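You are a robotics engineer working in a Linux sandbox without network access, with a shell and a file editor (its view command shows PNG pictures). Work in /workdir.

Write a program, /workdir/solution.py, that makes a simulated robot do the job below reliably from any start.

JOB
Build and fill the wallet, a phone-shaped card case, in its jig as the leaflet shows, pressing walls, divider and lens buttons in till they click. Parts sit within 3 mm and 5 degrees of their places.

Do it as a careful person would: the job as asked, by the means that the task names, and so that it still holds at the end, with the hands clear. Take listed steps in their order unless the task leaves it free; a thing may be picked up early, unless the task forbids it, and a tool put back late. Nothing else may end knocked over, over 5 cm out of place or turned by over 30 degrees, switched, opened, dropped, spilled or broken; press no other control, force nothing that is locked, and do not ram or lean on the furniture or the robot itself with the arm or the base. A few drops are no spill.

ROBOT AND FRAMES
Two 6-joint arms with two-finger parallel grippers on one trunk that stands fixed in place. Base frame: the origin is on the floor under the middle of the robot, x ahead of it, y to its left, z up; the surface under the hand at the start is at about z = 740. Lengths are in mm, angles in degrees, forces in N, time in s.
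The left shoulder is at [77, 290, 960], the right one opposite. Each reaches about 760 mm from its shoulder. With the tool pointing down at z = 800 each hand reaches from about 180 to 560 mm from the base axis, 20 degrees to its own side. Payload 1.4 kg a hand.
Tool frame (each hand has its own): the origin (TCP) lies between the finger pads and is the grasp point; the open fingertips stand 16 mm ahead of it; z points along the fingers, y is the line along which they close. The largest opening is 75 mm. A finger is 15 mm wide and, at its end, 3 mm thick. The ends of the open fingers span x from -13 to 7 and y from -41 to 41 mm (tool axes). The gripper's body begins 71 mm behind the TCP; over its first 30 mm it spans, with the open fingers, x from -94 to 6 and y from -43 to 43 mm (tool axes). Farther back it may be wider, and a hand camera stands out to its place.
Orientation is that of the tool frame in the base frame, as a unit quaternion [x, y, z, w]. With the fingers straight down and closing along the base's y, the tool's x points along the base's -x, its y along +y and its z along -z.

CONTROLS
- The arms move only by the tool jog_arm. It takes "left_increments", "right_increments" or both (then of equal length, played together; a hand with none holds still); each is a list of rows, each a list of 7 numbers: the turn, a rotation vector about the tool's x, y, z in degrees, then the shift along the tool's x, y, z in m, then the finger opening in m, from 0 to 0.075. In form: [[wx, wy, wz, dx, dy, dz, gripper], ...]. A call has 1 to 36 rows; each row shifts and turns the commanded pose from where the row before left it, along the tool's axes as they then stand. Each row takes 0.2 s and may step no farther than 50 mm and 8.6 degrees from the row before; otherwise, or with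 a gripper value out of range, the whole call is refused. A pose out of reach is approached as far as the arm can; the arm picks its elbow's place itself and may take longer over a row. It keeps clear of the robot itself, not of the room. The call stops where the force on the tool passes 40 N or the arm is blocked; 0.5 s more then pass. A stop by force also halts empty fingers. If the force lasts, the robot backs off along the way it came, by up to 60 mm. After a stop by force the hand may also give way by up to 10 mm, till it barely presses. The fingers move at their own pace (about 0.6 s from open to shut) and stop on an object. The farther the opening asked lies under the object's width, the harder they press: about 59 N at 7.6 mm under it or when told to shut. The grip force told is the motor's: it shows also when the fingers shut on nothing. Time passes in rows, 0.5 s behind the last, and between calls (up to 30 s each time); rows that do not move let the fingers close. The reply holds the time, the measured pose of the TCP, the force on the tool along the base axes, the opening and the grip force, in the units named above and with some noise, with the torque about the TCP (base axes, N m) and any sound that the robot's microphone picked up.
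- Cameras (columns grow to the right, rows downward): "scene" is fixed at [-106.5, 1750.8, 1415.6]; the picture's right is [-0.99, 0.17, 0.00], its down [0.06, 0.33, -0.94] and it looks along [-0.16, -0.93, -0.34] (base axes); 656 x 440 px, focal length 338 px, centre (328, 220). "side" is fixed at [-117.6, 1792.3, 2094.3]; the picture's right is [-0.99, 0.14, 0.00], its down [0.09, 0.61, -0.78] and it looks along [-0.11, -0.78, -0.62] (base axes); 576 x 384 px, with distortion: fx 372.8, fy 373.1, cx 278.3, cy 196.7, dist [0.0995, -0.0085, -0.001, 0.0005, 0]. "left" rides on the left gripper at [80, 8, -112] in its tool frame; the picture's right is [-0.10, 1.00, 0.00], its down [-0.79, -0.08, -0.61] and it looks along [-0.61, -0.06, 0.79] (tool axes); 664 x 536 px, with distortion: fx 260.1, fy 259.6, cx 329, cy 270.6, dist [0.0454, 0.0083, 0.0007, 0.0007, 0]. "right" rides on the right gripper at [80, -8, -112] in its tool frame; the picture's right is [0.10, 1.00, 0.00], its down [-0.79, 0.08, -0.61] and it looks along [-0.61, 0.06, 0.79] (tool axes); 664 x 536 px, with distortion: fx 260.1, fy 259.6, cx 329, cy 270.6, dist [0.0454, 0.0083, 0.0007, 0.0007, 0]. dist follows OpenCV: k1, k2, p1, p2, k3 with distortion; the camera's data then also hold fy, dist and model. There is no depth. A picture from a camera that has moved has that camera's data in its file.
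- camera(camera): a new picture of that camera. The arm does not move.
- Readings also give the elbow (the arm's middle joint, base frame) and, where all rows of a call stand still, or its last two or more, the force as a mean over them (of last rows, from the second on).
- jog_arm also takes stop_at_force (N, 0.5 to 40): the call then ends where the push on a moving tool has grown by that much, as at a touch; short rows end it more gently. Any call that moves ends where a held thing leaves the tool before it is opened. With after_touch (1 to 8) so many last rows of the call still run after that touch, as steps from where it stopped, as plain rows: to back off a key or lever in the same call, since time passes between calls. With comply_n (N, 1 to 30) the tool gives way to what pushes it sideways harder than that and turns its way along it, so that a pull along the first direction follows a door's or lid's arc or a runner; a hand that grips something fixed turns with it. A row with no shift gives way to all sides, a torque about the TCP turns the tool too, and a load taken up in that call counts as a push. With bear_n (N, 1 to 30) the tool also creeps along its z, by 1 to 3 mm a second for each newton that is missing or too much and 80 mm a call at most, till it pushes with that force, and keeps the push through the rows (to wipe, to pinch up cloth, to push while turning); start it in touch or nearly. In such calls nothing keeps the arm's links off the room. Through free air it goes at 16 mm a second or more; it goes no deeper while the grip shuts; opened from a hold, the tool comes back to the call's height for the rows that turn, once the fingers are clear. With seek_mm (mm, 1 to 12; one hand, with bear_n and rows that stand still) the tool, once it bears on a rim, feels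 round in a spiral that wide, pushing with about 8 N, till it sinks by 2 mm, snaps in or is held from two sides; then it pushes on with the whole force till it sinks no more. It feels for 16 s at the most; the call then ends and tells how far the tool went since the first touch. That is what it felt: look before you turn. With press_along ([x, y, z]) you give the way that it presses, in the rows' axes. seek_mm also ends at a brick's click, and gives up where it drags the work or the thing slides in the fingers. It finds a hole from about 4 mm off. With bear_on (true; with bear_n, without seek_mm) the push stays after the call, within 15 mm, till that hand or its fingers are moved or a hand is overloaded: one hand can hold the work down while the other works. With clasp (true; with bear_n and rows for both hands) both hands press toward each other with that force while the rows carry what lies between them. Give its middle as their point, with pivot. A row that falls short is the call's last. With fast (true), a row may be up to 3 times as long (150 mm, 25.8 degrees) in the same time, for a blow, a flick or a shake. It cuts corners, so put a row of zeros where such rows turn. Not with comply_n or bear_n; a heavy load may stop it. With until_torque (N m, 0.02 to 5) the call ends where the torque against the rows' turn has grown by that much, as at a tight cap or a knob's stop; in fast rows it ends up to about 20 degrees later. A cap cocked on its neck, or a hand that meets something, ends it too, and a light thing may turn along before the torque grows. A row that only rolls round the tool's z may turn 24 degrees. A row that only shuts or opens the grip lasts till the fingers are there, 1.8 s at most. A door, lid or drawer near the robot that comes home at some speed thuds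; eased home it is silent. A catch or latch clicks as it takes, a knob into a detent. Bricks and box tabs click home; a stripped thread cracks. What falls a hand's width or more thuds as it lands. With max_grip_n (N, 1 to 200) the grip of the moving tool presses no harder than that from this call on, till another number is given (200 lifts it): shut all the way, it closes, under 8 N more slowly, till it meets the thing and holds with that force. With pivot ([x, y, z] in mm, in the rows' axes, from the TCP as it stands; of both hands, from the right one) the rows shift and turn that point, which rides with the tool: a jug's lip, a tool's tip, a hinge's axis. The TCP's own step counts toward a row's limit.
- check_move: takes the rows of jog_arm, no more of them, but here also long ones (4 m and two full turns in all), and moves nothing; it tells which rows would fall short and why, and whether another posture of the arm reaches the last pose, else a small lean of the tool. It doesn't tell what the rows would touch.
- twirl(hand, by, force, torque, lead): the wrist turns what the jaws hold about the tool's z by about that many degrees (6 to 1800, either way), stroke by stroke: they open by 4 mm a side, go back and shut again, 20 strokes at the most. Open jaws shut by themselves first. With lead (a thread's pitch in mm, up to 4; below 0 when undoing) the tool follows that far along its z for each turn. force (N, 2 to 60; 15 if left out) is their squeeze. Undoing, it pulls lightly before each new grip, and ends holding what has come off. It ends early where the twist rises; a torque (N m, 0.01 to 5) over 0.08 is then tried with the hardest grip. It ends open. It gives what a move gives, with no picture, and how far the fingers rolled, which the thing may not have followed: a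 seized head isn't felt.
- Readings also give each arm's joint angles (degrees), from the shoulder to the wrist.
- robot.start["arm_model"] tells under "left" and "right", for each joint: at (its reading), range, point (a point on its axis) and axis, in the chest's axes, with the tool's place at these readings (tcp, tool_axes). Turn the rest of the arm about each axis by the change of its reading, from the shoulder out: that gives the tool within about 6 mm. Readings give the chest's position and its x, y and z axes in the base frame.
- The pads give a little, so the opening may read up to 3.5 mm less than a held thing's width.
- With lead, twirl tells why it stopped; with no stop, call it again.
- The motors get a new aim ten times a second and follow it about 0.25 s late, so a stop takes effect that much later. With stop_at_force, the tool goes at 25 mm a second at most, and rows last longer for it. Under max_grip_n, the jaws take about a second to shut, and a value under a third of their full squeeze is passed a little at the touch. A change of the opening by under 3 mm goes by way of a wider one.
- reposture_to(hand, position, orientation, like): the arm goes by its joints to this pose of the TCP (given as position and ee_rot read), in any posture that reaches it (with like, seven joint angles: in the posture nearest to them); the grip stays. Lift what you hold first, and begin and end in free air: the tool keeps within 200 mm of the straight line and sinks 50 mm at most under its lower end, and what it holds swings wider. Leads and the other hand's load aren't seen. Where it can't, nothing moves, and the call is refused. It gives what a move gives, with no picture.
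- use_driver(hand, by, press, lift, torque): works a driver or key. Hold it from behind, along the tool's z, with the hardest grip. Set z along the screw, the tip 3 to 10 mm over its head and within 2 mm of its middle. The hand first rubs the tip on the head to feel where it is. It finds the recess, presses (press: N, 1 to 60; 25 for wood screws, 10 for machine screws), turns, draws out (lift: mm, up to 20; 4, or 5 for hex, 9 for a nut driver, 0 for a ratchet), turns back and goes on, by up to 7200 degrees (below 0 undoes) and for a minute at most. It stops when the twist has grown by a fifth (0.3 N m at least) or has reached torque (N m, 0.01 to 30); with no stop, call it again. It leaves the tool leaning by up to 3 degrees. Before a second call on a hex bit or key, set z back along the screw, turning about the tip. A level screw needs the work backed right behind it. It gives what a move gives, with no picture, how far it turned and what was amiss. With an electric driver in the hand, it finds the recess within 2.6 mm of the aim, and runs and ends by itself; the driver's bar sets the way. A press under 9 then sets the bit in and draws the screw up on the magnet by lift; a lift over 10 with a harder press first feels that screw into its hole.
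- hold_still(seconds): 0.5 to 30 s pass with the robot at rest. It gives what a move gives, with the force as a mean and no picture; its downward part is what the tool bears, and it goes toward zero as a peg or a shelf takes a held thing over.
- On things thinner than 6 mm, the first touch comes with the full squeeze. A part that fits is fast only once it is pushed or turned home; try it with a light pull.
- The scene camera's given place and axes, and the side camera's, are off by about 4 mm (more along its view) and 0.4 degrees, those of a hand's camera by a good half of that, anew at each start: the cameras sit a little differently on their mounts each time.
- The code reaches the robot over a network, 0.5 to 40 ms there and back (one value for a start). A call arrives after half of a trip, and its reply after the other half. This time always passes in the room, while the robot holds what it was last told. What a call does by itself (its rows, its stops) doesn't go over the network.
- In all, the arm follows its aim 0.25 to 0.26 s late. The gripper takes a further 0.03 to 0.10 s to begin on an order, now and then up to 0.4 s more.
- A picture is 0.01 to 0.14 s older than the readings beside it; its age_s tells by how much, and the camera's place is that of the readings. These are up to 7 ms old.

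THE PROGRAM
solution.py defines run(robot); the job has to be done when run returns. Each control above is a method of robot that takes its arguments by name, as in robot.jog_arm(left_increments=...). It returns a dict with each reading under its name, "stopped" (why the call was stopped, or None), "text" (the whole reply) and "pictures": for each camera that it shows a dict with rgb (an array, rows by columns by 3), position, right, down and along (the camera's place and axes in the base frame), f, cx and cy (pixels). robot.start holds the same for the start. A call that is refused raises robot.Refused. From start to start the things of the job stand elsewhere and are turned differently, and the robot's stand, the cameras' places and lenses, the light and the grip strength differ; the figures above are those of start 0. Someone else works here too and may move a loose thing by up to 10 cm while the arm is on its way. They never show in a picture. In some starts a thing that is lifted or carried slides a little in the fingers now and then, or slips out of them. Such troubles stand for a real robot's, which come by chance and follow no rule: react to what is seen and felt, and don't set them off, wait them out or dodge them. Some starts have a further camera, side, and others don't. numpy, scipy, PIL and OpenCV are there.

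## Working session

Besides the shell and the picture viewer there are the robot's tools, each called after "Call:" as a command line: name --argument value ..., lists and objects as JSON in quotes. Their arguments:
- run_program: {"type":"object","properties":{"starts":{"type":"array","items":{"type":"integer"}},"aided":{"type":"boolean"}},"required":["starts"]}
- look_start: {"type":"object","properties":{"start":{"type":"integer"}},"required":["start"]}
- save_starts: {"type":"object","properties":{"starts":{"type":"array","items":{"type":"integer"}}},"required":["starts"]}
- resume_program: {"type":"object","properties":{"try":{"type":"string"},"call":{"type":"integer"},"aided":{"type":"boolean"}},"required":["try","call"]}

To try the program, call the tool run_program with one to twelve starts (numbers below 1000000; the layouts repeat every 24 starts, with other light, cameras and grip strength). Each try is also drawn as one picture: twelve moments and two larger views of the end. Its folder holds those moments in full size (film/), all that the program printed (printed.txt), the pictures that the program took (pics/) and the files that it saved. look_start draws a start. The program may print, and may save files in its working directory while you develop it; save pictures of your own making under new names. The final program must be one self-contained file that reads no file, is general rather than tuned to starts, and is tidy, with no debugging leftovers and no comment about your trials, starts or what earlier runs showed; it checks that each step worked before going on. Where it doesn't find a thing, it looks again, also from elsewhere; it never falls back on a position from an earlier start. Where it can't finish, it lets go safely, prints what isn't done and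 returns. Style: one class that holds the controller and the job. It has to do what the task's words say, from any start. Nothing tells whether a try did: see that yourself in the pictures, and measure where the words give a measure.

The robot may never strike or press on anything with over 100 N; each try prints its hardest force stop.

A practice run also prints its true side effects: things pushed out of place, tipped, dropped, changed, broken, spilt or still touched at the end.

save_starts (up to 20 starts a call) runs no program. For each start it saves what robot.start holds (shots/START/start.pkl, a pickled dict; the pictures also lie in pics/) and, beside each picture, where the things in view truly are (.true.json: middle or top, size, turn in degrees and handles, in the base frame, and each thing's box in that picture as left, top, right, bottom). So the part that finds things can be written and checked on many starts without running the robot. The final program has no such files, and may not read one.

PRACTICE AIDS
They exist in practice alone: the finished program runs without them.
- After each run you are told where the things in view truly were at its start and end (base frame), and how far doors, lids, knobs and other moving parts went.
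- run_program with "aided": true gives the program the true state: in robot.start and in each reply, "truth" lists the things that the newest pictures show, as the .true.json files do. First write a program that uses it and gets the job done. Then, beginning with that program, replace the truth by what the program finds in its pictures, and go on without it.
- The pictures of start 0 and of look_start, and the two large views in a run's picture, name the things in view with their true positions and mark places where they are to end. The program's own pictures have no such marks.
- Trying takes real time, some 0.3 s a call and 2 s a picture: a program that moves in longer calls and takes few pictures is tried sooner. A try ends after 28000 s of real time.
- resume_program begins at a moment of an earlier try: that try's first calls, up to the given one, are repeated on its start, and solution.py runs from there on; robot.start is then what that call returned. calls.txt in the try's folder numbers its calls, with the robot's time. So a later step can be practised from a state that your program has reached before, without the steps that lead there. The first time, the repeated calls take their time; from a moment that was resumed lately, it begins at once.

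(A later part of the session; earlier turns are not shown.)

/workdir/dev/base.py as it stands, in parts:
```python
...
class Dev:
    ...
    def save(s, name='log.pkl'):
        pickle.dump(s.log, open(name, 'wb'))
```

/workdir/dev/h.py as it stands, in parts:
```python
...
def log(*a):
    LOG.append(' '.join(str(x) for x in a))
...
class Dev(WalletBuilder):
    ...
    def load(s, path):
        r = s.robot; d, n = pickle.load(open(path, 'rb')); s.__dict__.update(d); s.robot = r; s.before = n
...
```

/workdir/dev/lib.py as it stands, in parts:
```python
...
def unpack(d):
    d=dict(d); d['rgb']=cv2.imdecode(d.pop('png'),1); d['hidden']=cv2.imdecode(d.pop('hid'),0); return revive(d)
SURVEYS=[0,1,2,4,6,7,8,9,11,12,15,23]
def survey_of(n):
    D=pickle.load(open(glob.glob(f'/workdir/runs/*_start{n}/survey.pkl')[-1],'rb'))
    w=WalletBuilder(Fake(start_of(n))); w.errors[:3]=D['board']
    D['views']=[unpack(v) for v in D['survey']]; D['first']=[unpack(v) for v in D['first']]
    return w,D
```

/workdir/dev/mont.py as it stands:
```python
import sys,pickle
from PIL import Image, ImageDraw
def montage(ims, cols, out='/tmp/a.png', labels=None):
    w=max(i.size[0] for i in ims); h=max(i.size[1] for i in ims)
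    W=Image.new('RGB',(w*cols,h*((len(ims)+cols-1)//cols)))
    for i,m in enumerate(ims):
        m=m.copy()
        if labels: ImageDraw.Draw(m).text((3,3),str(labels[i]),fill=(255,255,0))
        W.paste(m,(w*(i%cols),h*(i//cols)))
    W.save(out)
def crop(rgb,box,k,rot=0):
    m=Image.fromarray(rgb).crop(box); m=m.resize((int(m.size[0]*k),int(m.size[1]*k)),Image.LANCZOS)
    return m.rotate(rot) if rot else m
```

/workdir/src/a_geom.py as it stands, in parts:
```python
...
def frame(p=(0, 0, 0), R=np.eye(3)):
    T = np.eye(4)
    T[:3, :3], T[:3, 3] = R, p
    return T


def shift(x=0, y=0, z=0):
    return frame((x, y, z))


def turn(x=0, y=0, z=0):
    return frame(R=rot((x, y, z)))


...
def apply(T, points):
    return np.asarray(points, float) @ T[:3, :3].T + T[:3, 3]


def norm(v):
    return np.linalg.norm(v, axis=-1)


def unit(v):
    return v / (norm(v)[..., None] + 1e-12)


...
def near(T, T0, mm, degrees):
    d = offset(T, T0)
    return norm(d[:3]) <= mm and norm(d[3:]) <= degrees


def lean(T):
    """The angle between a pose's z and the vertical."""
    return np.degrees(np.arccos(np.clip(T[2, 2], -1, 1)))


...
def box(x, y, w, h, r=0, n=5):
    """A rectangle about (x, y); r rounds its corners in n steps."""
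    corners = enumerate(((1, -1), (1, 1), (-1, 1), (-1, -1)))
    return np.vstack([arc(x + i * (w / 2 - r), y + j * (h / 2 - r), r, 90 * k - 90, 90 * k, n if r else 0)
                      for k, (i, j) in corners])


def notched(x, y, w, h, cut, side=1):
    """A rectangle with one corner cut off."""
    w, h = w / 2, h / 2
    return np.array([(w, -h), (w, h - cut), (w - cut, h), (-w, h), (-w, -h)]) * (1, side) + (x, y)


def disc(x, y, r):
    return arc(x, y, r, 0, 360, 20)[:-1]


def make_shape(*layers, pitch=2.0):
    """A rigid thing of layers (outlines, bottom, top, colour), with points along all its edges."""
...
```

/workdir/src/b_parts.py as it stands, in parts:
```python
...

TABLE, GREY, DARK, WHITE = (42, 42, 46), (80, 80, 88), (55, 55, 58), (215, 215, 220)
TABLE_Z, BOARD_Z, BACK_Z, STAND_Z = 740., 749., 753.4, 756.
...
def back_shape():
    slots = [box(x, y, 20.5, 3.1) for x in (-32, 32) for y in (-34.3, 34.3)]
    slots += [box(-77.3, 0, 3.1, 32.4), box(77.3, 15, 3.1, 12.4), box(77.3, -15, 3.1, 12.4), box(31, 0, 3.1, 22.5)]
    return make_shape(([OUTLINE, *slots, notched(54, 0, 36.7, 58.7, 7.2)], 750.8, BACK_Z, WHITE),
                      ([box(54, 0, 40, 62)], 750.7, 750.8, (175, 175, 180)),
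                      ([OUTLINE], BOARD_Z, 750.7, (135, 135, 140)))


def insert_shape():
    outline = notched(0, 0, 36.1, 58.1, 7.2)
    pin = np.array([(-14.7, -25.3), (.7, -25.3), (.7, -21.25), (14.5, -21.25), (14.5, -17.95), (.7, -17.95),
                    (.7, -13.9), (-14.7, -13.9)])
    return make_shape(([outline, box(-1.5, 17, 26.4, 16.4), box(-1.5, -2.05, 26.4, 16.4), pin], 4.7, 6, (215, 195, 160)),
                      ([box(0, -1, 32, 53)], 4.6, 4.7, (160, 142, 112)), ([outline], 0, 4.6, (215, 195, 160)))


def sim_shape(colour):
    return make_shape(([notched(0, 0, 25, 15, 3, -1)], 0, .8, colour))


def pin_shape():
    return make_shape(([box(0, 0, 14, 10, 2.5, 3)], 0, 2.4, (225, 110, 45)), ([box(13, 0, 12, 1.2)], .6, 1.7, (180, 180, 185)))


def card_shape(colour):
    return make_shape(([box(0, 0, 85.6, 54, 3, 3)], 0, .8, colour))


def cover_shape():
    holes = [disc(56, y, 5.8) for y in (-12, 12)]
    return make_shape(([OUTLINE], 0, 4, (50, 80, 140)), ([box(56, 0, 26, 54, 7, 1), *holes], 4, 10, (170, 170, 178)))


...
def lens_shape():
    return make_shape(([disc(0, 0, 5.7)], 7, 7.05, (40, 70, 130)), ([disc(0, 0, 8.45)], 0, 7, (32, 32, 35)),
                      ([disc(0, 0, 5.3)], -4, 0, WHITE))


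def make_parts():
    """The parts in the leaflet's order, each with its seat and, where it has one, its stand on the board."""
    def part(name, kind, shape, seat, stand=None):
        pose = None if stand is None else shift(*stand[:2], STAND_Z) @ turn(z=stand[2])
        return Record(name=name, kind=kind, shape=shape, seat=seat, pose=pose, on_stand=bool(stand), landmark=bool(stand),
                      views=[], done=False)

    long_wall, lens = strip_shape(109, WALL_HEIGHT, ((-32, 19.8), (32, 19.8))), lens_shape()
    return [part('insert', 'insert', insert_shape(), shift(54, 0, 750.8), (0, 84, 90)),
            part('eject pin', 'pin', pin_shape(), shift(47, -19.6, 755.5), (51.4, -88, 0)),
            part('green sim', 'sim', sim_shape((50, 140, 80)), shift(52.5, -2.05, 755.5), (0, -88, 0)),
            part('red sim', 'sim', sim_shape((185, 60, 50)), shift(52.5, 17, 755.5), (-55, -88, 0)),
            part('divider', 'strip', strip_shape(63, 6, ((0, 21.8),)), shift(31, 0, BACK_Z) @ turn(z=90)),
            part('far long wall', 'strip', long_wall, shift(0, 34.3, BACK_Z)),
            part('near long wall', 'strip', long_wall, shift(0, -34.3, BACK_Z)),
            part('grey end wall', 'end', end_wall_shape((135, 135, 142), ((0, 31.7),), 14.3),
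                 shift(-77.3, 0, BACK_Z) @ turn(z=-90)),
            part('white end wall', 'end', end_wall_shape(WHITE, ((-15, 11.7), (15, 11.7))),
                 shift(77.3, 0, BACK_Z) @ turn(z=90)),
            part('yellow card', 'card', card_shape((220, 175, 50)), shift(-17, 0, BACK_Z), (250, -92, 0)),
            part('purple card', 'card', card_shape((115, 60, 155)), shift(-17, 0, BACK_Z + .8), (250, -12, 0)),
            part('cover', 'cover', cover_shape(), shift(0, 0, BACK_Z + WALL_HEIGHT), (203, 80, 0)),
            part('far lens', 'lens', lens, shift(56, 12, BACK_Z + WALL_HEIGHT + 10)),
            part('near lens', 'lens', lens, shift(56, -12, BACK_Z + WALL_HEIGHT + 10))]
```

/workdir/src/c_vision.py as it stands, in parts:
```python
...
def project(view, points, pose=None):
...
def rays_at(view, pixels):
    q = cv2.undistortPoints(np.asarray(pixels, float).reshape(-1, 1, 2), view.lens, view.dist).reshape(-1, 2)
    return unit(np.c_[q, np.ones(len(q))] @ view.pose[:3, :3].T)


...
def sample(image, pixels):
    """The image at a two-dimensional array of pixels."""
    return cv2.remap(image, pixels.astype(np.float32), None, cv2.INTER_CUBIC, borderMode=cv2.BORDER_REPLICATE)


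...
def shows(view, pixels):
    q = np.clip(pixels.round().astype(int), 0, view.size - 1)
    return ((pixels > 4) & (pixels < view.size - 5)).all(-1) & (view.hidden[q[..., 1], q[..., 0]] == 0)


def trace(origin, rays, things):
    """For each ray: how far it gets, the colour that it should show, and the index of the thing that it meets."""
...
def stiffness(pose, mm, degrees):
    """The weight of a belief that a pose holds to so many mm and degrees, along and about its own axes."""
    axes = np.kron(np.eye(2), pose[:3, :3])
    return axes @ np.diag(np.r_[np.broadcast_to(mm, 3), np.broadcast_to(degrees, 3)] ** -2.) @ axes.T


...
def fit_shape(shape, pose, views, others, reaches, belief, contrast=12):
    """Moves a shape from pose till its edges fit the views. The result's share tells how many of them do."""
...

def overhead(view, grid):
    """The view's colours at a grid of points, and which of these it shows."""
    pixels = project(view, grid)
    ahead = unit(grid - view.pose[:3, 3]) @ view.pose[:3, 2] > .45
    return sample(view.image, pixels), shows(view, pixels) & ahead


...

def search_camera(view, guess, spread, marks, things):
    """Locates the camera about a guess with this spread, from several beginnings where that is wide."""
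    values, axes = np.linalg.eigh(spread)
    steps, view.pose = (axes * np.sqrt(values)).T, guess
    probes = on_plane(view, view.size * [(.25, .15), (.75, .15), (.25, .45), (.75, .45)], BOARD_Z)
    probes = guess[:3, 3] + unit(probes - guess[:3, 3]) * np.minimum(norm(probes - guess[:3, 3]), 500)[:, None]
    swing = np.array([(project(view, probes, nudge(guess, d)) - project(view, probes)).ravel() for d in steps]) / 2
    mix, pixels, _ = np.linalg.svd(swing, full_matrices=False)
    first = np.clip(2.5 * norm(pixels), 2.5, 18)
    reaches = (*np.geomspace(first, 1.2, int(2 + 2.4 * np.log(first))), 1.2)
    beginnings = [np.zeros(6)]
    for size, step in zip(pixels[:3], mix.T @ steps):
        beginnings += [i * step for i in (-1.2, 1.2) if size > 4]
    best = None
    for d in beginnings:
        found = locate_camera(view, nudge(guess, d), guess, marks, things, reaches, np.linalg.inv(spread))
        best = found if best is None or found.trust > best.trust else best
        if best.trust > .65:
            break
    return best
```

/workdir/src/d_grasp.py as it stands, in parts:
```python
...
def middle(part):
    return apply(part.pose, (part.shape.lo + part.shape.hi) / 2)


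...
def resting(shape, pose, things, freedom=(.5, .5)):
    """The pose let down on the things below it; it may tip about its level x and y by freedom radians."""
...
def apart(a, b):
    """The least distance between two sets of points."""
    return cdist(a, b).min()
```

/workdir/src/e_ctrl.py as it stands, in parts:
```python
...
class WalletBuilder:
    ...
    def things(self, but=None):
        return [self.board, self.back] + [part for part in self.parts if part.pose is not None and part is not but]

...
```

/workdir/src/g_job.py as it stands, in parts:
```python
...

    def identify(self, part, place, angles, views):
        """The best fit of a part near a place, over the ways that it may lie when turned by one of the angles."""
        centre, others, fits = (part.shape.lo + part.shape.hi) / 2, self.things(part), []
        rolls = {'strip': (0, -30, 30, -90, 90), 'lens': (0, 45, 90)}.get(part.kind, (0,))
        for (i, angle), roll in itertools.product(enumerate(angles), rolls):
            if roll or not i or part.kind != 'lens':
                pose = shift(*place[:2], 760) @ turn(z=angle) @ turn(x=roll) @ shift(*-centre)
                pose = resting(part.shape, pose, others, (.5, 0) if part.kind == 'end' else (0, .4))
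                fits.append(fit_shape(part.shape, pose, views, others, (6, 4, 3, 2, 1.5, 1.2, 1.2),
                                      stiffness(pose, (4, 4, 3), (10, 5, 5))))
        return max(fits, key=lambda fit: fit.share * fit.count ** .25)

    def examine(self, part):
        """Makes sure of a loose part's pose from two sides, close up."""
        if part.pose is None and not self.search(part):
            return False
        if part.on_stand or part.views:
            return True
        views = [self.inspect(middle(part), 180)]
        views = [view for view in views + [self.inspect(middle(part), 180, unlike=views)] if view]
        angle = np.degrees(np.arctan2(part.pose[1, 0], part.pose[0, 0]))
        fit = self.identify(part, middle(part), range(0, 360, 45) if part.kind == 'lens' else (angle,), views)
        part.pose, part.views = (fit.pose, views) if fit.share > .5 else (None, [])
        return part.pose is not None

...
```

```bash
cd /workdir && python3 - <<'E'
import re
s=open('src/b_parts.py').read()
s=s.replace("(42, 42, 46), (80, 80, 88), (55, 55, 58), (215, 215, 220)","(48, 47, 53), (80, 80, 88), (57, 58, 62), (200, 202, 205)")
s=s.replace("(175, 175, 180)","(166, 167, 175)").replace("(135, 135, 140)","(128, 129, 137)").replace("(215, 195, 160)","(206, 202, 184)").replace("(160, 142, 112)","(168, 162, 146)")
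s=s.replace("(225, 110, 45)","(195, 122, 75)").replace("(50, 80, 140)","(72, 92, 142)").replace("(170, 170, 178)","(188, 191, 199)").replace("(50, 140, 80)","(78, 135, 92)").replace("(185, 60, 50)","(170, 82, 70)")
s=s.replace("(220, 175, 50)","(208, 180, 80)").replace("(115, 60, 155)","(112, 78, 148)")
open('src/b_parts.py','w').write(s)
E
cat > /tmp/v.py <<'E'
exec(open('/workdir/dev/lib.py').read())
w,D=survey_of(0); print([t for t in D['seen'] if 'leaf' in t['name']], D['loose'][0].keys())
for n in SURVEYS:
    w,D=survey_of(n); print(n,[(t['name'][:6],int(t['tilt'])) for t in D['loose']])
ims=[]
for n,name,k in ((1,'long',1),(4,'div',0),(9,'div',0),(15,'div',0),(12,'lens',1),(8,'lens',1),(11,'long',1),(23,'lens',1)):
    w,D=survey_of(n); t=[t for t in D['loose'] if name in t['name']][k]; v=unpack(t['views'][0]); c=project(v,t['at'])
    ims.append(crop(v.rgb,(int(c[0]-85),int(c[1]-65),int(c[0]+85),int(c[1]+65)),2))
montage(ims,4)
E
python3 -W ignore /tmp/v.py
```

```text
[] dict_keys(['name', 'centre', 'size', 'yaw', 'tilt', 'foot_top_z', 'at', 'views'])
0 [('long w', 12), ('long w', 4), ('white ', 30), ('grey e', 2), ('divide', 5), ('black ', 0), ('black ', 0)]
1 [('long w', 0), ('long w', 86), ('white ', 16), ('grey e', 10), ('divide', 0), ('black ', 0), ('black ', 0)]
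2 [('long w', 2), ('long w', 11), ('white ', 3), ('grey e', 6), ('divide', 99), ('black ', 3), ('black ', 0), ('lens b', 90)]
4 [('long w', 4), ('long w', 7), ('white ', 11), ('grey e', 13), ('black ', 0), ('black ', 0), ('divide', 0)]
6 [('long w', 99), ('long w', 8), ('white ', 20), ('grey e', 0), ('divide', 0), ('black ', 0), ('black ', 0)]
7 [('long w', 3), ('long w', 4), ('white ', 6), ('grey e', 11), ('divide', 0), ('black ', 0), ('black ', 0)]
8 [('long w', 0), ('long w', 1), ('white ', 6), ('grey e', 5), ('divide', 17), ('black ', 63), ('black ', 0)]
9 [('long w', 8), ('long w', 7), ('white ', 6), ('grey e', 10), ('divide', 10), ('black ', 0), ('black ', 0)]
11 [('long w', 90), ('long w', 90), ('white ', 8), ('grey e', 11), ('divide', 0), ('black ', 0), ('black ', 59)]
12 [('long w', 4), ('long w', 5), ('white ', 6), ('grey e', 4), ('divide', 90), ('black ', 0), ('black ', 0)]
15 [('long w', 0), ('long w', 5), ('white ', 6), ('grey e', 11), ('divide', 0), ('black ', 0), ('black ', 27)]
23 [('long w', 4), ('long w', 4), ('white ', 6), ('grey e', 3), ('divide', 0), ('black ', 92), ('black ', 0)]
```

View /tmp/a.png

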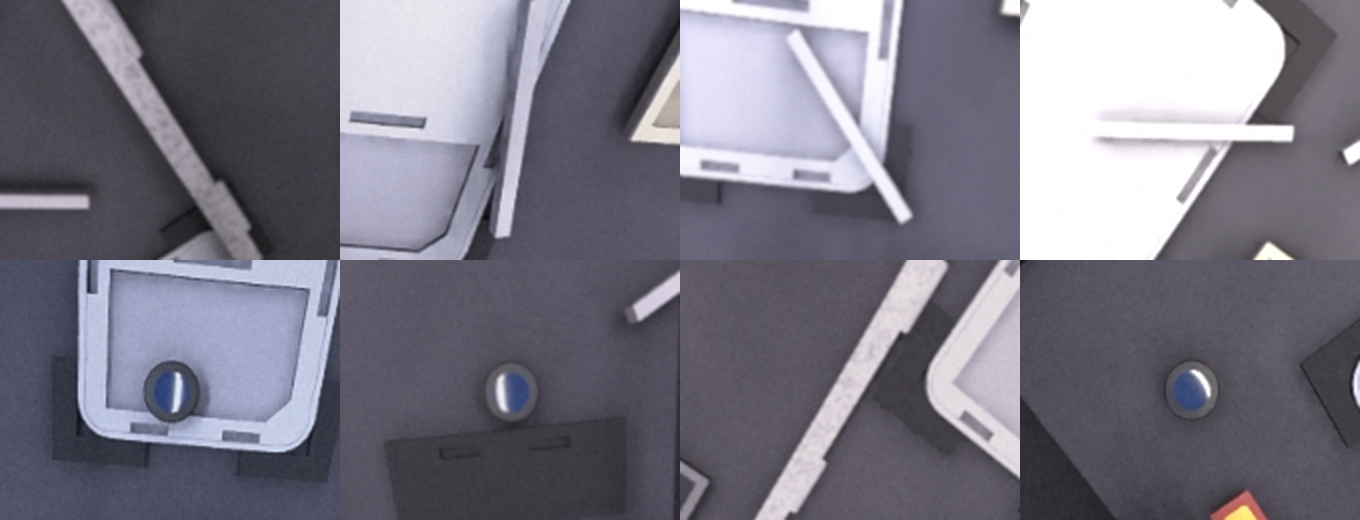

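```bash
cd /workdir && python3 - <<'E'
s=open('src/b_parts.py').read()
s=s.replace("(40, 70, 130)), ([disc(0, 0, 8.45)], 0, 7, (32, 32, 35))","(55, 68, 115)), ([disc(0, 0, 8.45)], 0, 7, (60, 59, 63))")
s=s.replace('''def make_parts():''','''def leaflet_shape():
    return make_shape(([box(0, 150, 420, 300)], -3, 0, WHITE), pitch=20)


def make_parts():''')
open('src/b_parts.py','w').write(s)
s=open('src/c_vision.py').read()
a=s.index('def overhead('); b=s.index('def search_camera(')
s=s[:a].rstrip()+'\n\n\n'+s[b:]
open('src/c_vision.py','w').write(s)
open('src/c_wsearch.py','w').write('''

# ---------------------------------------------------------------- searching

def level_grid(x, y, pitch, z):
    xs, ys = np.meshgrid(np.arange(*x, pitch), np.arange(*y, pitch))
    return np.dstack([xs, ys, np.full(xs.shape, float(z))])


def from_above(grid, things):
    """The colours of the things at a level grid of points, and where there is none."""
    above = np.array((0, 0, 1e5))
    _, colours, who = trace(above, unit(grid.reshape(-1, 3) - above), things)
    return colours.reshape(grid.shape), who.reshape(grid.shape[:2]) < 0


def overhead(view, image, grid):
    """An image of the view at a grid of points, and how steeply each is seen (0: not at all)."""
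    pixels, rays = project(view, grid), unit(grid - view.pose[:3, 3])
    return sample(image, pixels), np.maximum(-rays[..., 2], 0) * shows(view, pixels) * (rays @ view.pose[:3, 2] > .45)


def tones(rgb):
    """Colours as brightness and hue, on a scale where a change of light only adds to the first."""
    logs = np.log(np.maximum(rgb, 0) + 10)
    mean = logs.mean(-1, keepdims=True)
    return np.concatenate([mean, 2 * (logs - mean)], -1).astype(np.float32)


def blur(image, pixels):
    return cv2.GaussianBlur(image, (0, 0), pixels)


def rounded(radius):
    return cv2.getStructuringElement(cv2.MORPH_ELLIPSE, (2 * round(radius) + 1,) * 2)


def peaks(score, count, apart):
    """The cells of the highest values in a map that lie so many cells apart."""
    score, found = score.copy(), []
    for _ in range(count):
        _, top, _, (i, j) = cv2.minMaxLoc(score)
        found.append((top, j, i))
        cv2.circle(score, (i, j), apart, -9, -1)
    return found


def search_board(view, things, pitch=5.):
    """The shifts and turns on the table that lay a plan of the things best on the view."""
    def detail(colours, shown):
        t, shown = tones(colours) * shown[..., None], shown.astype(np.float32)
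        return blur((t - blur(t, 10) / (blur(shown, 10)[..., None] + 1e-3)) * shown[..., None], 1.5)

    plan, _ = from_above(level_grid((-340, 340), (-155, 155), pitch, BOARD_Z), things)
    plan, found = detail(plan, np.ones(plan.shape[:2])), []
    grid = level_grid((-700, 700), (-520, 520), pitch, BOARD_Z)
    for angle in range(-180, 180, 4):
        colours, steep = overhead(view, view.image, apply(turn(z=angle), grid))
        seen = detail(colours, steep > .3)
        energy = cv2.matchTemplate(seen ** 2, np.ones_like(plan), cv2.TM_CCORR)
        score = cv2.matchTemplate(seen, plan, cv2.TM_CCORR) / np.sqrt(energy + .2 * (plan ** 2).sum())
        found += [(top, turn(z=angle) @ shift(*grid[j, i, :2] + (340, 155))) for top, j, i in peaks(score, 2, 8)]
    return [pose for _, pose in sorted(found, key=lambda f: -f[0])[:6]]


def compare(view, things, scenery):
    """The view's tones in even light, and how far they differ from those of the things that are known."""
    pixels = level_grid((.5, view.size[0]), (.5, view.size[1]), 2, 0)[..., :2]
    rays = rays_at(view, pixels)
    _, colours, who = trace(view.pose[:3, 3], rays, scenery + things)
    foreign = ((who >= 0) & (who < len(scenery))).reshape(pixels.shape[:2]).astype(np.uint8)
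    expected, foreign = (cv2.resize(image, view.size, interpolation=cv2.INTER_NEAREST)
                         for image in (colours.reshape(*pixels.shape[:2], 3), cv2.dilate(foreign, rounded(3))))
    board = (expected == GREY).all(-1) & (view.hidden == 0)
    gain = np.median(view.image[board], 0) / GREY if board.sum() > 500 else 1
    seen, expected = tones(view.image / gain), tones(np.minimum(expected, 252 / gain))
    shade = np.clip((seen - expected)[..., 0] * (view.hidden == 0), -.3, .3)
    seen[..., 0] -= (cv2.medianBlur((128 + 400 * shade).astype(np.uint8), 61) - 128.) / 400
    lo, hi = cv2.erode(expected, rounded(2)), cv2.dilate(expected, rounded(2))
    return Record(view=view, tones=seen, surprise=norm(seen - np.clip(seen, lo, hi)), known=foreign == 0,
                  plain=(hi - lo)[..., 0] < .05, darker=(lo - seen)[..., 0], expected=expected)


def evidence(seen, colour):
    """For each pixel, from -1 to 1: does it show this colour rather than what is known to be there?"""
    wanted = tones(np.array(colour))
    def unlike(t):
        d = t - wanted
        d[..., 0] = np.minimum(d[..., 0] + .1, 0) + .3 * np.maximum(d[..., 0] - .1, 0)
        return np.clip((norm(d) - .1) / .3, 0, 1)
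    shadow = cv2.dilate(np.clip((seen.darker - .04) / .1, 0, 1) * seen.plain, rounded(4)) * (1 - unlike(seen.expected))
    return (np.maximum(np.clip((seen.surprise - .07) / .2, 0, 1), .6 * shadow) - unlike(seen.tones)).astype(np.float32)


def merged(comparisons, images, grid):
    """The mean of the views' images at a grid of points, in which the steepest view of each counts most."""
    total, weight = 0, 1e-5
    for seen, image in zip(comparisons, images):
        values, steep = overhead(seen.view, np.dstack([image, seen.known]).astype(np.float32), grid)
        steep = steep ** 12 * (values[..., 1] > .5)
        total, weight = total + values[..., 0] * steep, weight + steep
    return ((total - 1e-5) / weight).astype(np.float32)


def best_places(maps, stencils, grid, angles, count):
    """The scores and the poses on a grid at which stencils, turned by one of the angles, fit their maps best."""
    best, turned, n = np.full(grid.shape[:2], -9, np.float32), np.zeros(grid.shape[:2]), len(stencils[0])
    for angle in angles:
        M = cv2.getRotationMatrix2D((n // 2, n // 2), -angle, 1)
        score = sum(cv2.filter2D(image, -1, cv2.warpAffine(stencil, M, (n, n)), borderType=cv2.BORDER_CONSTANT)
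                    for image, stencil in zip(maps, stencils))
        turned[score > best], best = angle, np.maximum(best, score)
    return [(top, shift(*grid[j, i]) @ turn(z=turned[j, i])) for top, j, i in peaks(best, count, 6)]


def search_shape(shape, attitude, comparisons, x, y, heights, pitch=1.5):
    """The scores and the poses at which a shape that lies in this attitude best explains what is new in the views."""
    lying = Record(shape=shape, pose=attitude @ shift(*-(shape.lo + shape.hi) / 2))
    size = norm(shape.hi - shape.lo) / 2
    reach = pitch * np.ceil((size + 12) / pitch)
    colours, empty = from_above(level_grid((-reach, reach + .1), (-reach, reach + .1), pitch / 3, 0), [lying])
    n, wanted, stencils = round(2 * reach / pitch) + 1, [], []
    for colour in np.unique([layer.colour for layer in shape.layers], axis=0):
        mask = ~empty & (norm(unit(colours) - unit(colour)) < 1e-3) & (norm(colours) > .8 * norm(colour))
        if mask.sum() > .1 * (~empty).sum() and norm(tones(colour) - tones(np.array(DARK))) > .2:
            wanted.append(colour)
            stencils.append(cv2.resize(mask.astype(np.float32), (n, n), interpolation=cv2.INTER_AREA))
    if not stencils:
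        return []
    area, inside = np.sum(stencils), cv2.resize((~empty).astype(np.uint8), (n, n), interpolation=cv2.INTER_NEAREST)
    ring = cv2.dilate(inside, rounded(12 / pitch)) - cv2.dilate(inside, rounded(4 / pitch))
    stencils = [stencil / area for stencil in stencils] + [-.5 * ring.astype(np.float32) / max(area, ring.sum() / 5)]
    images, found = [[evidence(seen, colour) for seen in comparisons] for colour in wanted], []
    for z in heights:
        grid = level_grid(x, y, pitch, z)
        maps = [merged(comparisons, some, grid) for some in images]
        found += best_places(maps + [np.maximum(np.max(maps, 0), 0)], stencils, grid, np.arange(0, 360, min(200 / size, 30)), 3)
    return sorted([(score, pose @ lying.pose) for score, pose in found], key=lambda f: -f[0])


def search_leaflet(comparisons):
    """The pose of the leaflet, from its bright foot; None where there is none."""
    grid = level_grid((-450, 450), (100, 420), 3., TABLE_Z)
    bright = merged(comparisons, [evidence(seen, WHITE) for seen in comparisons], grid)
    stencil = np.zeros((141, 141), np.float32)
    stencil[71:76], stencil[65:70] = 1 / 1410, -1 / 1410
    score, pose = best_places([bright], [stencil], grid, np.arange(-40, 41), 1)[0]
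    return pose @ turn(x=60) if score > .3 else None
''')
E
cat > dev/det.py <<'E'
import sys
exec(open('/workdir/dev/lib.py').read())
NAMES={'divider':'divider','far long wall':'long wall','near long wall':'long wall','grey end wall':'grey end','white end wall':'white end','far lens':'lens','near lens':'lens'}
ims=[]
for n in eval(sys.argv[1]):
    t0=time.time(); w,D=survey_of(n); V=[v for v in D['views'] if v.trust>.5]
    C=[compare(v,w.things(),[]) for v in V]; L=search_leaflet(C); sc=[Record(shape=leaflet_shape(),pose=L)]
    C=[compare(v,w.things(),sc) for v in V]
    out=[]
    for i in (5,7,8,4,12):
        p=w.parts[i]; F=search_shape(p.shape,np.eye(4),C,(-430,430),(-220,220),(747,754,761))
        keep=[]
        for s,T in F:
            c=apply(T,(p.shape.lo+p.shape.hi)/2)
            if all(norm(c-k)>15 for k in keep) and len(keep)<3:
                keep.append(c); t=min(D['loose'],key=lambda t:norm(t['at']-c)); out.append('%s%.2f:%s%.0f'%('| ' if len(keep)==1 else '',s,t['name'][0],norm(t['at']-c)))
    print(n,L[:2,3].round(),*out,'%.0fs'%(time.time()-t0))
    grid=level_grid((-430,430),(-220,300),1.25,754)
    m=np.dstack([merged(C,[evidence(s,c) for s in C],grid) for c in (WHITE,(128,129,137),(55,68,115))])
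    ims.append(Image.fromarray(np.clip(m[::-1]*190+60,0,255).astype(np.uint8)))
montage(ims[:6],2)
E
python3 -W ignore dev/det.py "[0,1,4,6,8,15]"
```

```text
0 [-240.  418.] | 0.58:l4 0.58:l1 0.35:l12 | 0.90:g9 0.87:g7 0.77:l189 | 0.72:w4 0.38:l186 0.27:g4 | 0.80:d1 0.78:l16 0.72:l19 | 0.25:b2 0.23:b9 0.10:g189 19s
1 [-39. 208.] | 0.86:l1 | 0.94:g2 | 0.77:w9 0.41:l20 | 0.89:l23 0.80:l8 0.78:l10 | 0.35:b7 0.29:b7 0.21:b182 19s
4 [-240.  418.] | 0.77:l5 0.73:l8 | 0.89:g3 0.72:d194 0.71:b89 | 0.81:w4 0.27:d194 0.17:l30 | 0.74:w11 0.71:l16 0.69:l20 | 0.48:b3 0.28:b18 0.09:b2 18s
6 [ 33. 184.] | 0.87:l3 0.80:l2 | 0.94:g4 0.62:g12 | 0.79:w6 0.47:l18 0.42:l12 | 0.89:d1 0.84:l20 0.84:l21 | 0.64:b3 0.28:b264 0.28:b9 19s
8 [-45. 187.] | 0.92:l3 0.85:l6 0.79:l18 | 0.93:g10 0.86:g6 | 0.78:w3 0.35:g11 0.31:l18 | 0.86:l23 0.82:l3 0.82:l19 | 0.29:b7 0.09:b243 0.09:b213 17s
15 [-66. 178.] | 0.84:l4 0.78:l4 | 0.88:g2 0.66:g14 | 0.80:w3 0.25:w242 0.21:w258 | 0.78:l24 0.78:l18 0.77:w13 | 0.28:b7 0.20:b4 0.18:b9 15s
```

View /tmp/a.png

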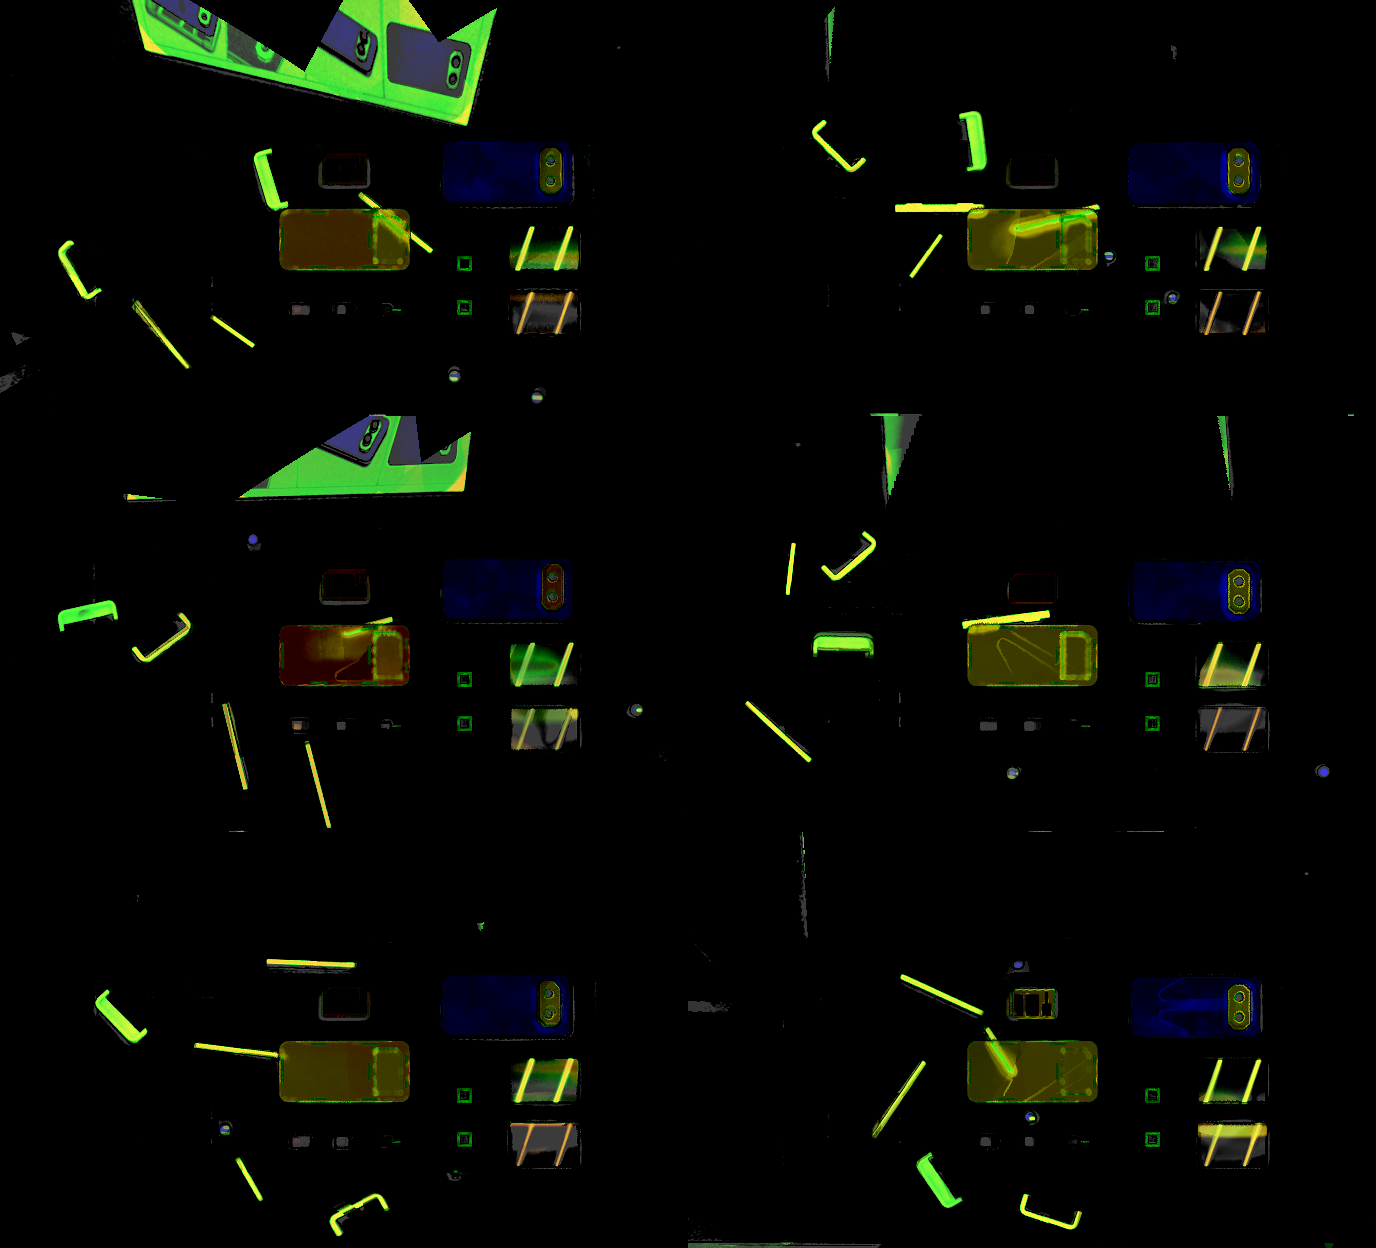

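```bash
cd /workdir && cat > /tmp/v.py <<'E'
exec(open('/workdir/dev/lib.py').read())
ims=[]
def mosaic(x,y,pitch,z,ns,dmax):
    grid=level_grid(x,y,pitch,z); S=[]
    for n in ns:
        w,D=survey_of(n)
        for v in D['views']+[unpack(u) for t in D['loose'] for u in t['views']]:
            c=grid.mean((0,1)); d=v.pose[:3,3]-c
            if v.trust>.65 and norm(d)<dmax and unit(d)[2]>.8:
                im,s=overhead(v,v.image,grid); im[s==0]=np.nan; S.append(im)
    return np.nanmedian(S,0),len(S)
m,k=mosaic((200,300),(-125,20),.3,756.8,[0,1,6,7,11],300); print(k)
g=m[...,2]
for y in (-112,-102,-92,-82,-72,-32,-22,-12,-2,8):
    r=m[int((y+125)/.3),:,2 if y<-50 else 1]; on=np.flatnonzero(np.diff((r>(np.median(r[40:290])+r[40:290].max())/2).astype(int)))
    print(y,(on*.3+200.15-250).round(1))
ims.append(Image.fromarray(np.clip(np.nan_to_num(m[::-1]),0,255).astype(np.uint8)))
m,k=mosaic((-75,75),(-100,-76),.15,756.8,[0,1,7,8,11,12,15,23],215); print(k)
im2=Image.fromarray(np.clip(np.nan_to_num(m[::-1]),0,255).astype(np.uint8))
for x0,ch in ((-55,1),(0,0)):
    r=m[80,int((x0-12+75)/.15):int((x0+12+75)/.15),ch]; print((np.flatnonzero(np.diff((r>(r.min()+r.max())/2).astype(int)))*.15-12).round(1), m[80,int((x0-3+75)/.15)],m[80,int((x0+8+75)/.15)])
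    r=m[35:125,int((x0-3+75)/.15),ch]; print((np.flatnonzero(np.diff((r>(r.min()+r.max())/2).astype(int)))*.15+35*.15-12).round(1))
W=Image.new('RGB',(1360,490)); W.paste(ims[0],(0,0)); W.paste(im2,(345,0)); k=0
for n,i in ((8,0),(11,1),(23,0)):
    w,D=survey_of(n); t=[t for t in D['loose'] if 'lens' in t['name'] and t['tilt']>40][0]
    vs=[unpack(u) for u in t['views']]+sorted(D['views'],key=lambda v:norm(v.pose[:2,3]-t['at'][:2]))[:2]
    for v in vs:
        c=project(v,t['at']); W.paste(crop(v.rgb,(int(c[0]-26),int(c[1]-26),int(c[0]+26),int(c[1]+26)),3),(345+165*(k%6),165+162*(k//6))); k+=1
W.save('/tmp/a.png')
E
python3 -W ignore /tmp/v.py
```

```text
17
-112 [-33.9 -27.9  14.4  20.1]
-102 [-30.3 -24.9  17.6  23.4]
-92 [-26.8 -21.1  21.2  26.6]
-82 [-23.2 -17.8  24.9  30.2]
-72 [-19.8 -14.4  28.4  33.6]
-32 [-33.3 -28.5  14.4  20.1]
-22 [-30.  -24.9  17.9  23.4]
-12 [-26.8 -21.3  20.9  26.6]
-2 [-23.2 -18.1  24.9  30.2]
8 [-19.6 -14.4  28.1  33.6]
20
[-9.2  0.9] [253.26 229.86 131.57] [190.65  93.57  91.08]
[-4.8  4.6]
[-9.2  1. ] [217.01 169.2   75.08] [ 81.78 146.73 103.27]
[-4.6  4.6]
```

View /tmp/a.png

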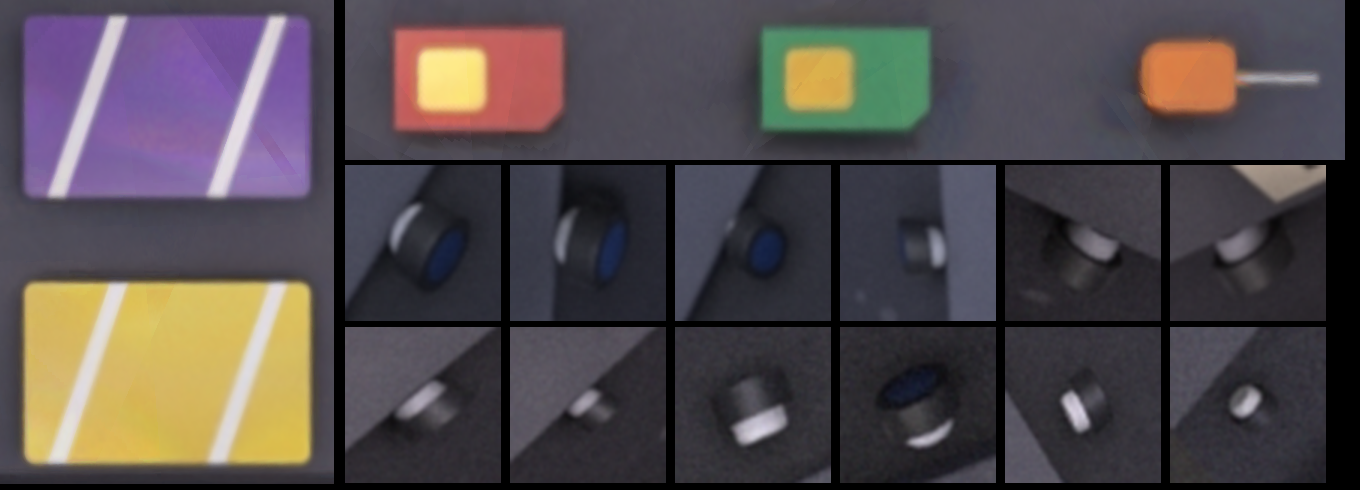

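```bash
cd /workdir && python3 - <<'E'
s=open('src/b_parts.py').read()
s=s.replace("""make_shape(([notched(0, 0, 25, 15, 3, -1)], 0, .8, colour))""","""make_shape(([notched(0, 0, 25, 15, 3, -1)], 0, .8, colour), ([box(-4.1, 0, 10, 9.2, 1, 1)], .8, .85, (225, 190, 90)))""")
s=s.replace("""    return make_shape(([box(0, 0, 85.6, 54, 3, 3)], 0, .8, colour))""","""    stripes = [box(x, 0, 5.3, 53.6) @ np.array([(1, 0), (.353, 1)]) for x in (-24, 24)]
    return make_shape(([box(0, 0, 85.6, 54, 3, 3)], 0, .8, colour), (stripes, .8, .85, WHITE))""")
s=s.replace("(55, 68, 115)","(42, 58, 105)")
open('src/b_parts.py','w').write(s)
s=open('src/c_wsearch.py').read()
a=s.index('def evidence('); b=s.index('def merged(')
s=s[:a]+'''def unlike(seen, colour):
    """From 0 to 1: how far tones are from a colour, which may be lit somewhat less or much more."""
    d = seen - tones(np.array(colour))
    d[..., 0] = np.minimum(d[..., 0] + .1, 0) + .3 * np.maximum(d[..., 0] - .1, 0)
    return np.clip((norm(d) - .1) / .3, 0, 1)


def evidence(seen, colour):
    """For each pixel, from -1 to 1: does it show this colour rather than what is known to be there? On its own
    colour a thing shows by the shadow round it."""
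    wrong, shadow = unlike(seen.tones, colour), cv2.dilate(seen.shadow, rounded(4)) * (1 - unlike(seen.expected, colour))
    return seen.new * (1 - .7 * wrong) + (1 - seen.new) * (.6 * shadow - wrong)


'''+s[b:]
s=s.replace("""    return Record(view=view, tones=seen, surprise=norm(seen - np.clip(seen, lo, hi)), known=foreign == 0,
                  plain=(hi - lo)[..., 0] < .05, darker=(lo - seen)[..., 0], expected=expected)""","""    darker = cv2.morphologyEx(seen[..., 0], cv2.MORPH_BLACKHAT, rounded(6)) * cv2.erode(np.uint8((hi - lo)[..., 0] < .05), rounded(1))
    return Record(view=view, tones=seen, expected=expected, known=(foreign == 0) & (cv2.dilate(view.hidden, rounded(3)) == 0),
                  new=np.clip((norm(seen - np.clip(seen, lo, hi)) - .07) / .2, 0, 1), shadow=np.clip((darker - .04) / .08, 0, 1))""")
s=s.replace("""    bright = merged(comparisons, [evidence(seen, WHITE) for seen in comparisons], grid)""","""    bright = merged(comparisons, [seen.tones[..., 0] > np.log(115) for seen in comparisons], grid).clip(0, 1)""")
s=s.replace("stencil[71:76], stencil[65:70] = 1 / 1410, -1 / 1410","stencil[71:76], stencil[65:70] = 1 / 705, -2 / 705")
s=s.replace("turn(x=60) if score > .3","turn(x=60) if score > .25")
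open('src/c_wsearch.py','w').write(s)
open('src/f_find.py','w').write('''
    # ------------------------------------------------------------ finding the parts

    def identify(self, part, pose, views):
        """The best fit of a part about a pose, over the ways that it may be rolled there."""
        centre, others, fits = (part.shape.lo + part.shape.hi) / 2, self.things(part), []
        rolls = {'strip': (0, -30, 30, -90, 90, 180), 'lens': (0, -30, 30)}.get(part.kind, (0,))
        for roll in rolls:
            seed = pose @ shift(*centre) @ turn(x=roll) @ shift(*-centre)
            seed = resting(part.shape, seed, others, {'strip': (0, .4), 'lens': (0, 0)}.get(part.kind, (.6, .4)))
            fits.append(fit_shape(part.shape, seed, views, others, (6, 4, 3, 2, 1.5, 1.2, 1.2),
                                  stiffness(seed, (4, 4, 3), (12, 12 if part.kind == 'lens' else 5, 5))))
        return max(fits, key=lambda fit: fit.share * fit.count ** .25)

    def find(self, part, views, x=(-440, 440), y=(-222, 230), tries=3):
        """The best fit of a part to what the views show in a region; its merit tells how sure that is."""
        views = [view for view in views if view and view.trust > .4]
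        comparisons = [compare(view, self.things(part), self.scenery) for view in views]
        attitudes = {'lens': (0, 55, 100), 'end': (0, 180)}.get(part.kind, (0,))
        places = sorted([place for roll in attitudes for place in
                         search_shape(part.shape, turn(x=roll), comparisons, x, y, (747, 754, 761))], key=lambda place: -place[0])
        centre, best, tried = (part.shape.lo + part.shape.hi) / 2, Record(merit=0.), []
        for score, pose in places:
            spot = apply(pose, centre)
            if len(tried) == tries or score < best.merit:
                break
            if not any(norm((spot - other)[:2]) < 8 and near(frame(R=pose[:3, :3]), frame(R=R), 0, 30) for other, R in tried):
                tried.append((spot, pose[:3, :3]))
                showing = [view for view in views if shows(view, project(view, spot))]
                fit = self.identify(part, pose, sorted(showing, key=lambda view: norm(view.pose[:3, 3] - spot))[:3])
                fit.score, fit.merit = score, score * min(1, fit.share / .7)
                best = max(best, fit, key=lambda f: f.merit)
        return best
''')
s=open('src/g_job.py').read()
a=s.index('    def identify('); b=s.index('    def examine(')
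open('src/g_job.py','w').write(s[:a]+s[b:])
E
cat > dev/det.py <<'E'
import sys
exec(open('/workdir/dev/lib.py').read())
KEY={4:'div',5:'long',6:'long',7:'grey',8:'white',12:'lens',13:'lens'}
for n in eval(sys.argv[1]):
    t0=time.time(); w,D=survey_of(n); V=[v for v in D['views'] if v.trust>.5]
    L=search_leaflet([compare(v,w.things(),[]) for v in V]); w.scenery=[Record(shape=leaflet_shape(),pose=L)]
    out=[]; ims=[]; res=[]
    for i in (7,8,5,6,4,12,13):
        p=w.parts[i]; f=w.find(p,V,tries=6 if i>11 else 3)
        if f.merit>0:
            p.pose=f.pose; c=middle(p); t=min(D['loose'],key=lambda t:norm(t['at']-c))
            out.append('%s %.2f/%.2f %s%.0f %d/%d|'%(KEY[i][0],f.score,f.share,'' if KEY[i] in t['name'] else 'WRONG',norm(t['at']-c),lean(p.pose),t['tilt']))
        else: out.append('none|')
    pickle.dump(([p.pose for p in w.parts],L),open('/tmp/det%d.pkl'%n,'wb'))
    print(n,L[:2,3].round(),*out,'%.0fs'%(time.time()-t0),flush=True)
E
(OMP_NUM_THREADS=1 python3 -W ignore dev/det.py "[0,1,4,6,7]" > /tmp/o1 2>&1 &  OMP_NUM_THREADS=1 python3 -W ignore dev/det.py "[8,11,12,15,23]" >/tmp/o2 2>&1; wait; cat /tmp/o1 /tmp/o2)
```

```text
0 [-54. 205.] g 0.92/0.76 1 172/2| w 0.81/0.84 1 29/30| l 0.66/0.84 1 13/12| l 0.57/0.80 1 4/4| d 0.84/0.93 1 6/5| l 0.62/0.60 8 118/0| l 0.48/0.65 2 4/0| 43s
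1 [-45. 211.] g 0.95/0.73 0 12/10| w 0.82/0.65 2 10/16| l 0.83/0.78 0 91/86| l 0.23/0.48 WRONG214 62/0| d 0.77/0.86 1 9/0| l 0.75/0.47 WRONG47 112/0| l 0.48/0.80 1 6/0| 50s
4 [-54. 214.] g 0.91/0.72 2 15/13| w 0.84/0.69 1 12/11| l 0.84/0.81 0 6/7| l 0.78/0.75 0 3/4| d 0.27/0.57 WRONG218 36/4| l 0.62/0.52 WRONG17 113/0| l 0.67/0.46 WRONG27 110/0| 49s
6 [ 33. 187.] g 0.95/0.74 0 2/0| w 0.79/0.72 1 20/20| l 0.89/0.76 1 8/8| l 0.81/0.72 0 92/99| d 0.90/0.93 1 7/0| l 0.71/0.82 0 5/0| l 0.55/0.46 4 72/0| 47s
7 [-21. 175.] g 0.74/0.75 1 10/11| w 0.90/0.75 1 6/6| l 0.91/0.69 0 2/4| l 0.83/0.70 0 2/3| d 1.00/0.90 2 6/0| l 0.61/0.66 1 9/0| l 0.38/0.72 1 1/0| 52s
8 [-51. 193.] g 0.92/0.86 1 5/5| w 0.83/0.72 1 14/6| l 0.84/0.78 1 0/0| l 0.83/0.86 1 11/1| d 0.80/0.89 2 17/17| l 0.67/0.57 WRONG229 93/0| l 0.57/0.62 WRONG211 92/0| 43s
11 [-99. 199.] g 0.95/0.66 0 8/11| w 0.77/0.64 1 8/8| l 0.99/0.86 1 77/90| l 0.99/0.82 1 98/90| d 0.89/0.95 1 9/0| l 0.50/0.80 0 0/0| l 0.61/0.55 3 122/59| 48s
12 [  9. 211.] g 0.90/0.80 1 3/4| w 0.80/0.81 1 6/6| l 0.87/0.88 0 3/4| l 0.79/0.91 0 5/5| d 0.95/0.83 1 92/90| l 0.77/0.54 289 84/0| l 0.84/0.35 257 73/0| 47s
15 [-66. 181.] g 0.90/0.71 0 11/11| w 0.83/0.68 1 6/6| l 0.86/0.93 2 25/0| l 0.82/0.74 1 5/5| d 0.47/0.37 WRONG46 25/6| l 0.77/0.45 WRONG22 64/0| l 0.43/0.69 0 27/27| 47s
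23 [-93. 199.] g 0.91/0.78 1 3/3| w 0.83/0.73 3 172/6| l 0.90/0.84 1 4/4| l 0.63/0.69 WRONG270 57/92| d 0.90/0.94 0 1/0| l 0.83/0.73 1 87/92| l 0.81/0.56 4 89/0| 52s
```

```bash
cd /workdir && cat > dev/detshow.py <<'E'
import sys
exec(open('/workdir/dev/lib.py').read())
ims=[]
for n in eval(sys.argv[1]):
    w,D=survey_of(n); P,L=pickle.load(open('/tmp/det%d.pkl'%n,'rb')); V=[v for v in D['views'] if v.trust>.5]
    C=[Record(view=v,known=v.hidden==0) for v in V]; grid=level_grid((-400,400),(-222,190),1.15,753)
    im=np.dstack([merged(C,[v.image[...,c] for v in V],grid) for c in range(3)]); im=((np.clip(im,0,255)/255)**.8*255).astype(np.uint8).copy()
    for i in (4,5,6,7,8,12,13):
        if P[i] is not None:
            q=(apply(P[i],w.parts[i].shape.points)[:,:2]-(-400,-222))/1.15
            for a in q[::3].astype(int): cv2.circle(im,tuple(a.tolist()),0,(255,0,0) if i>11 else (0,200,0),-1)
    ims.append(Image.fromarray(im[::-1]))
montage(ims,2)
E
python3 -W ignore dev/detshow.py "[1,8,12,23]"
```

```text
(no output)
```

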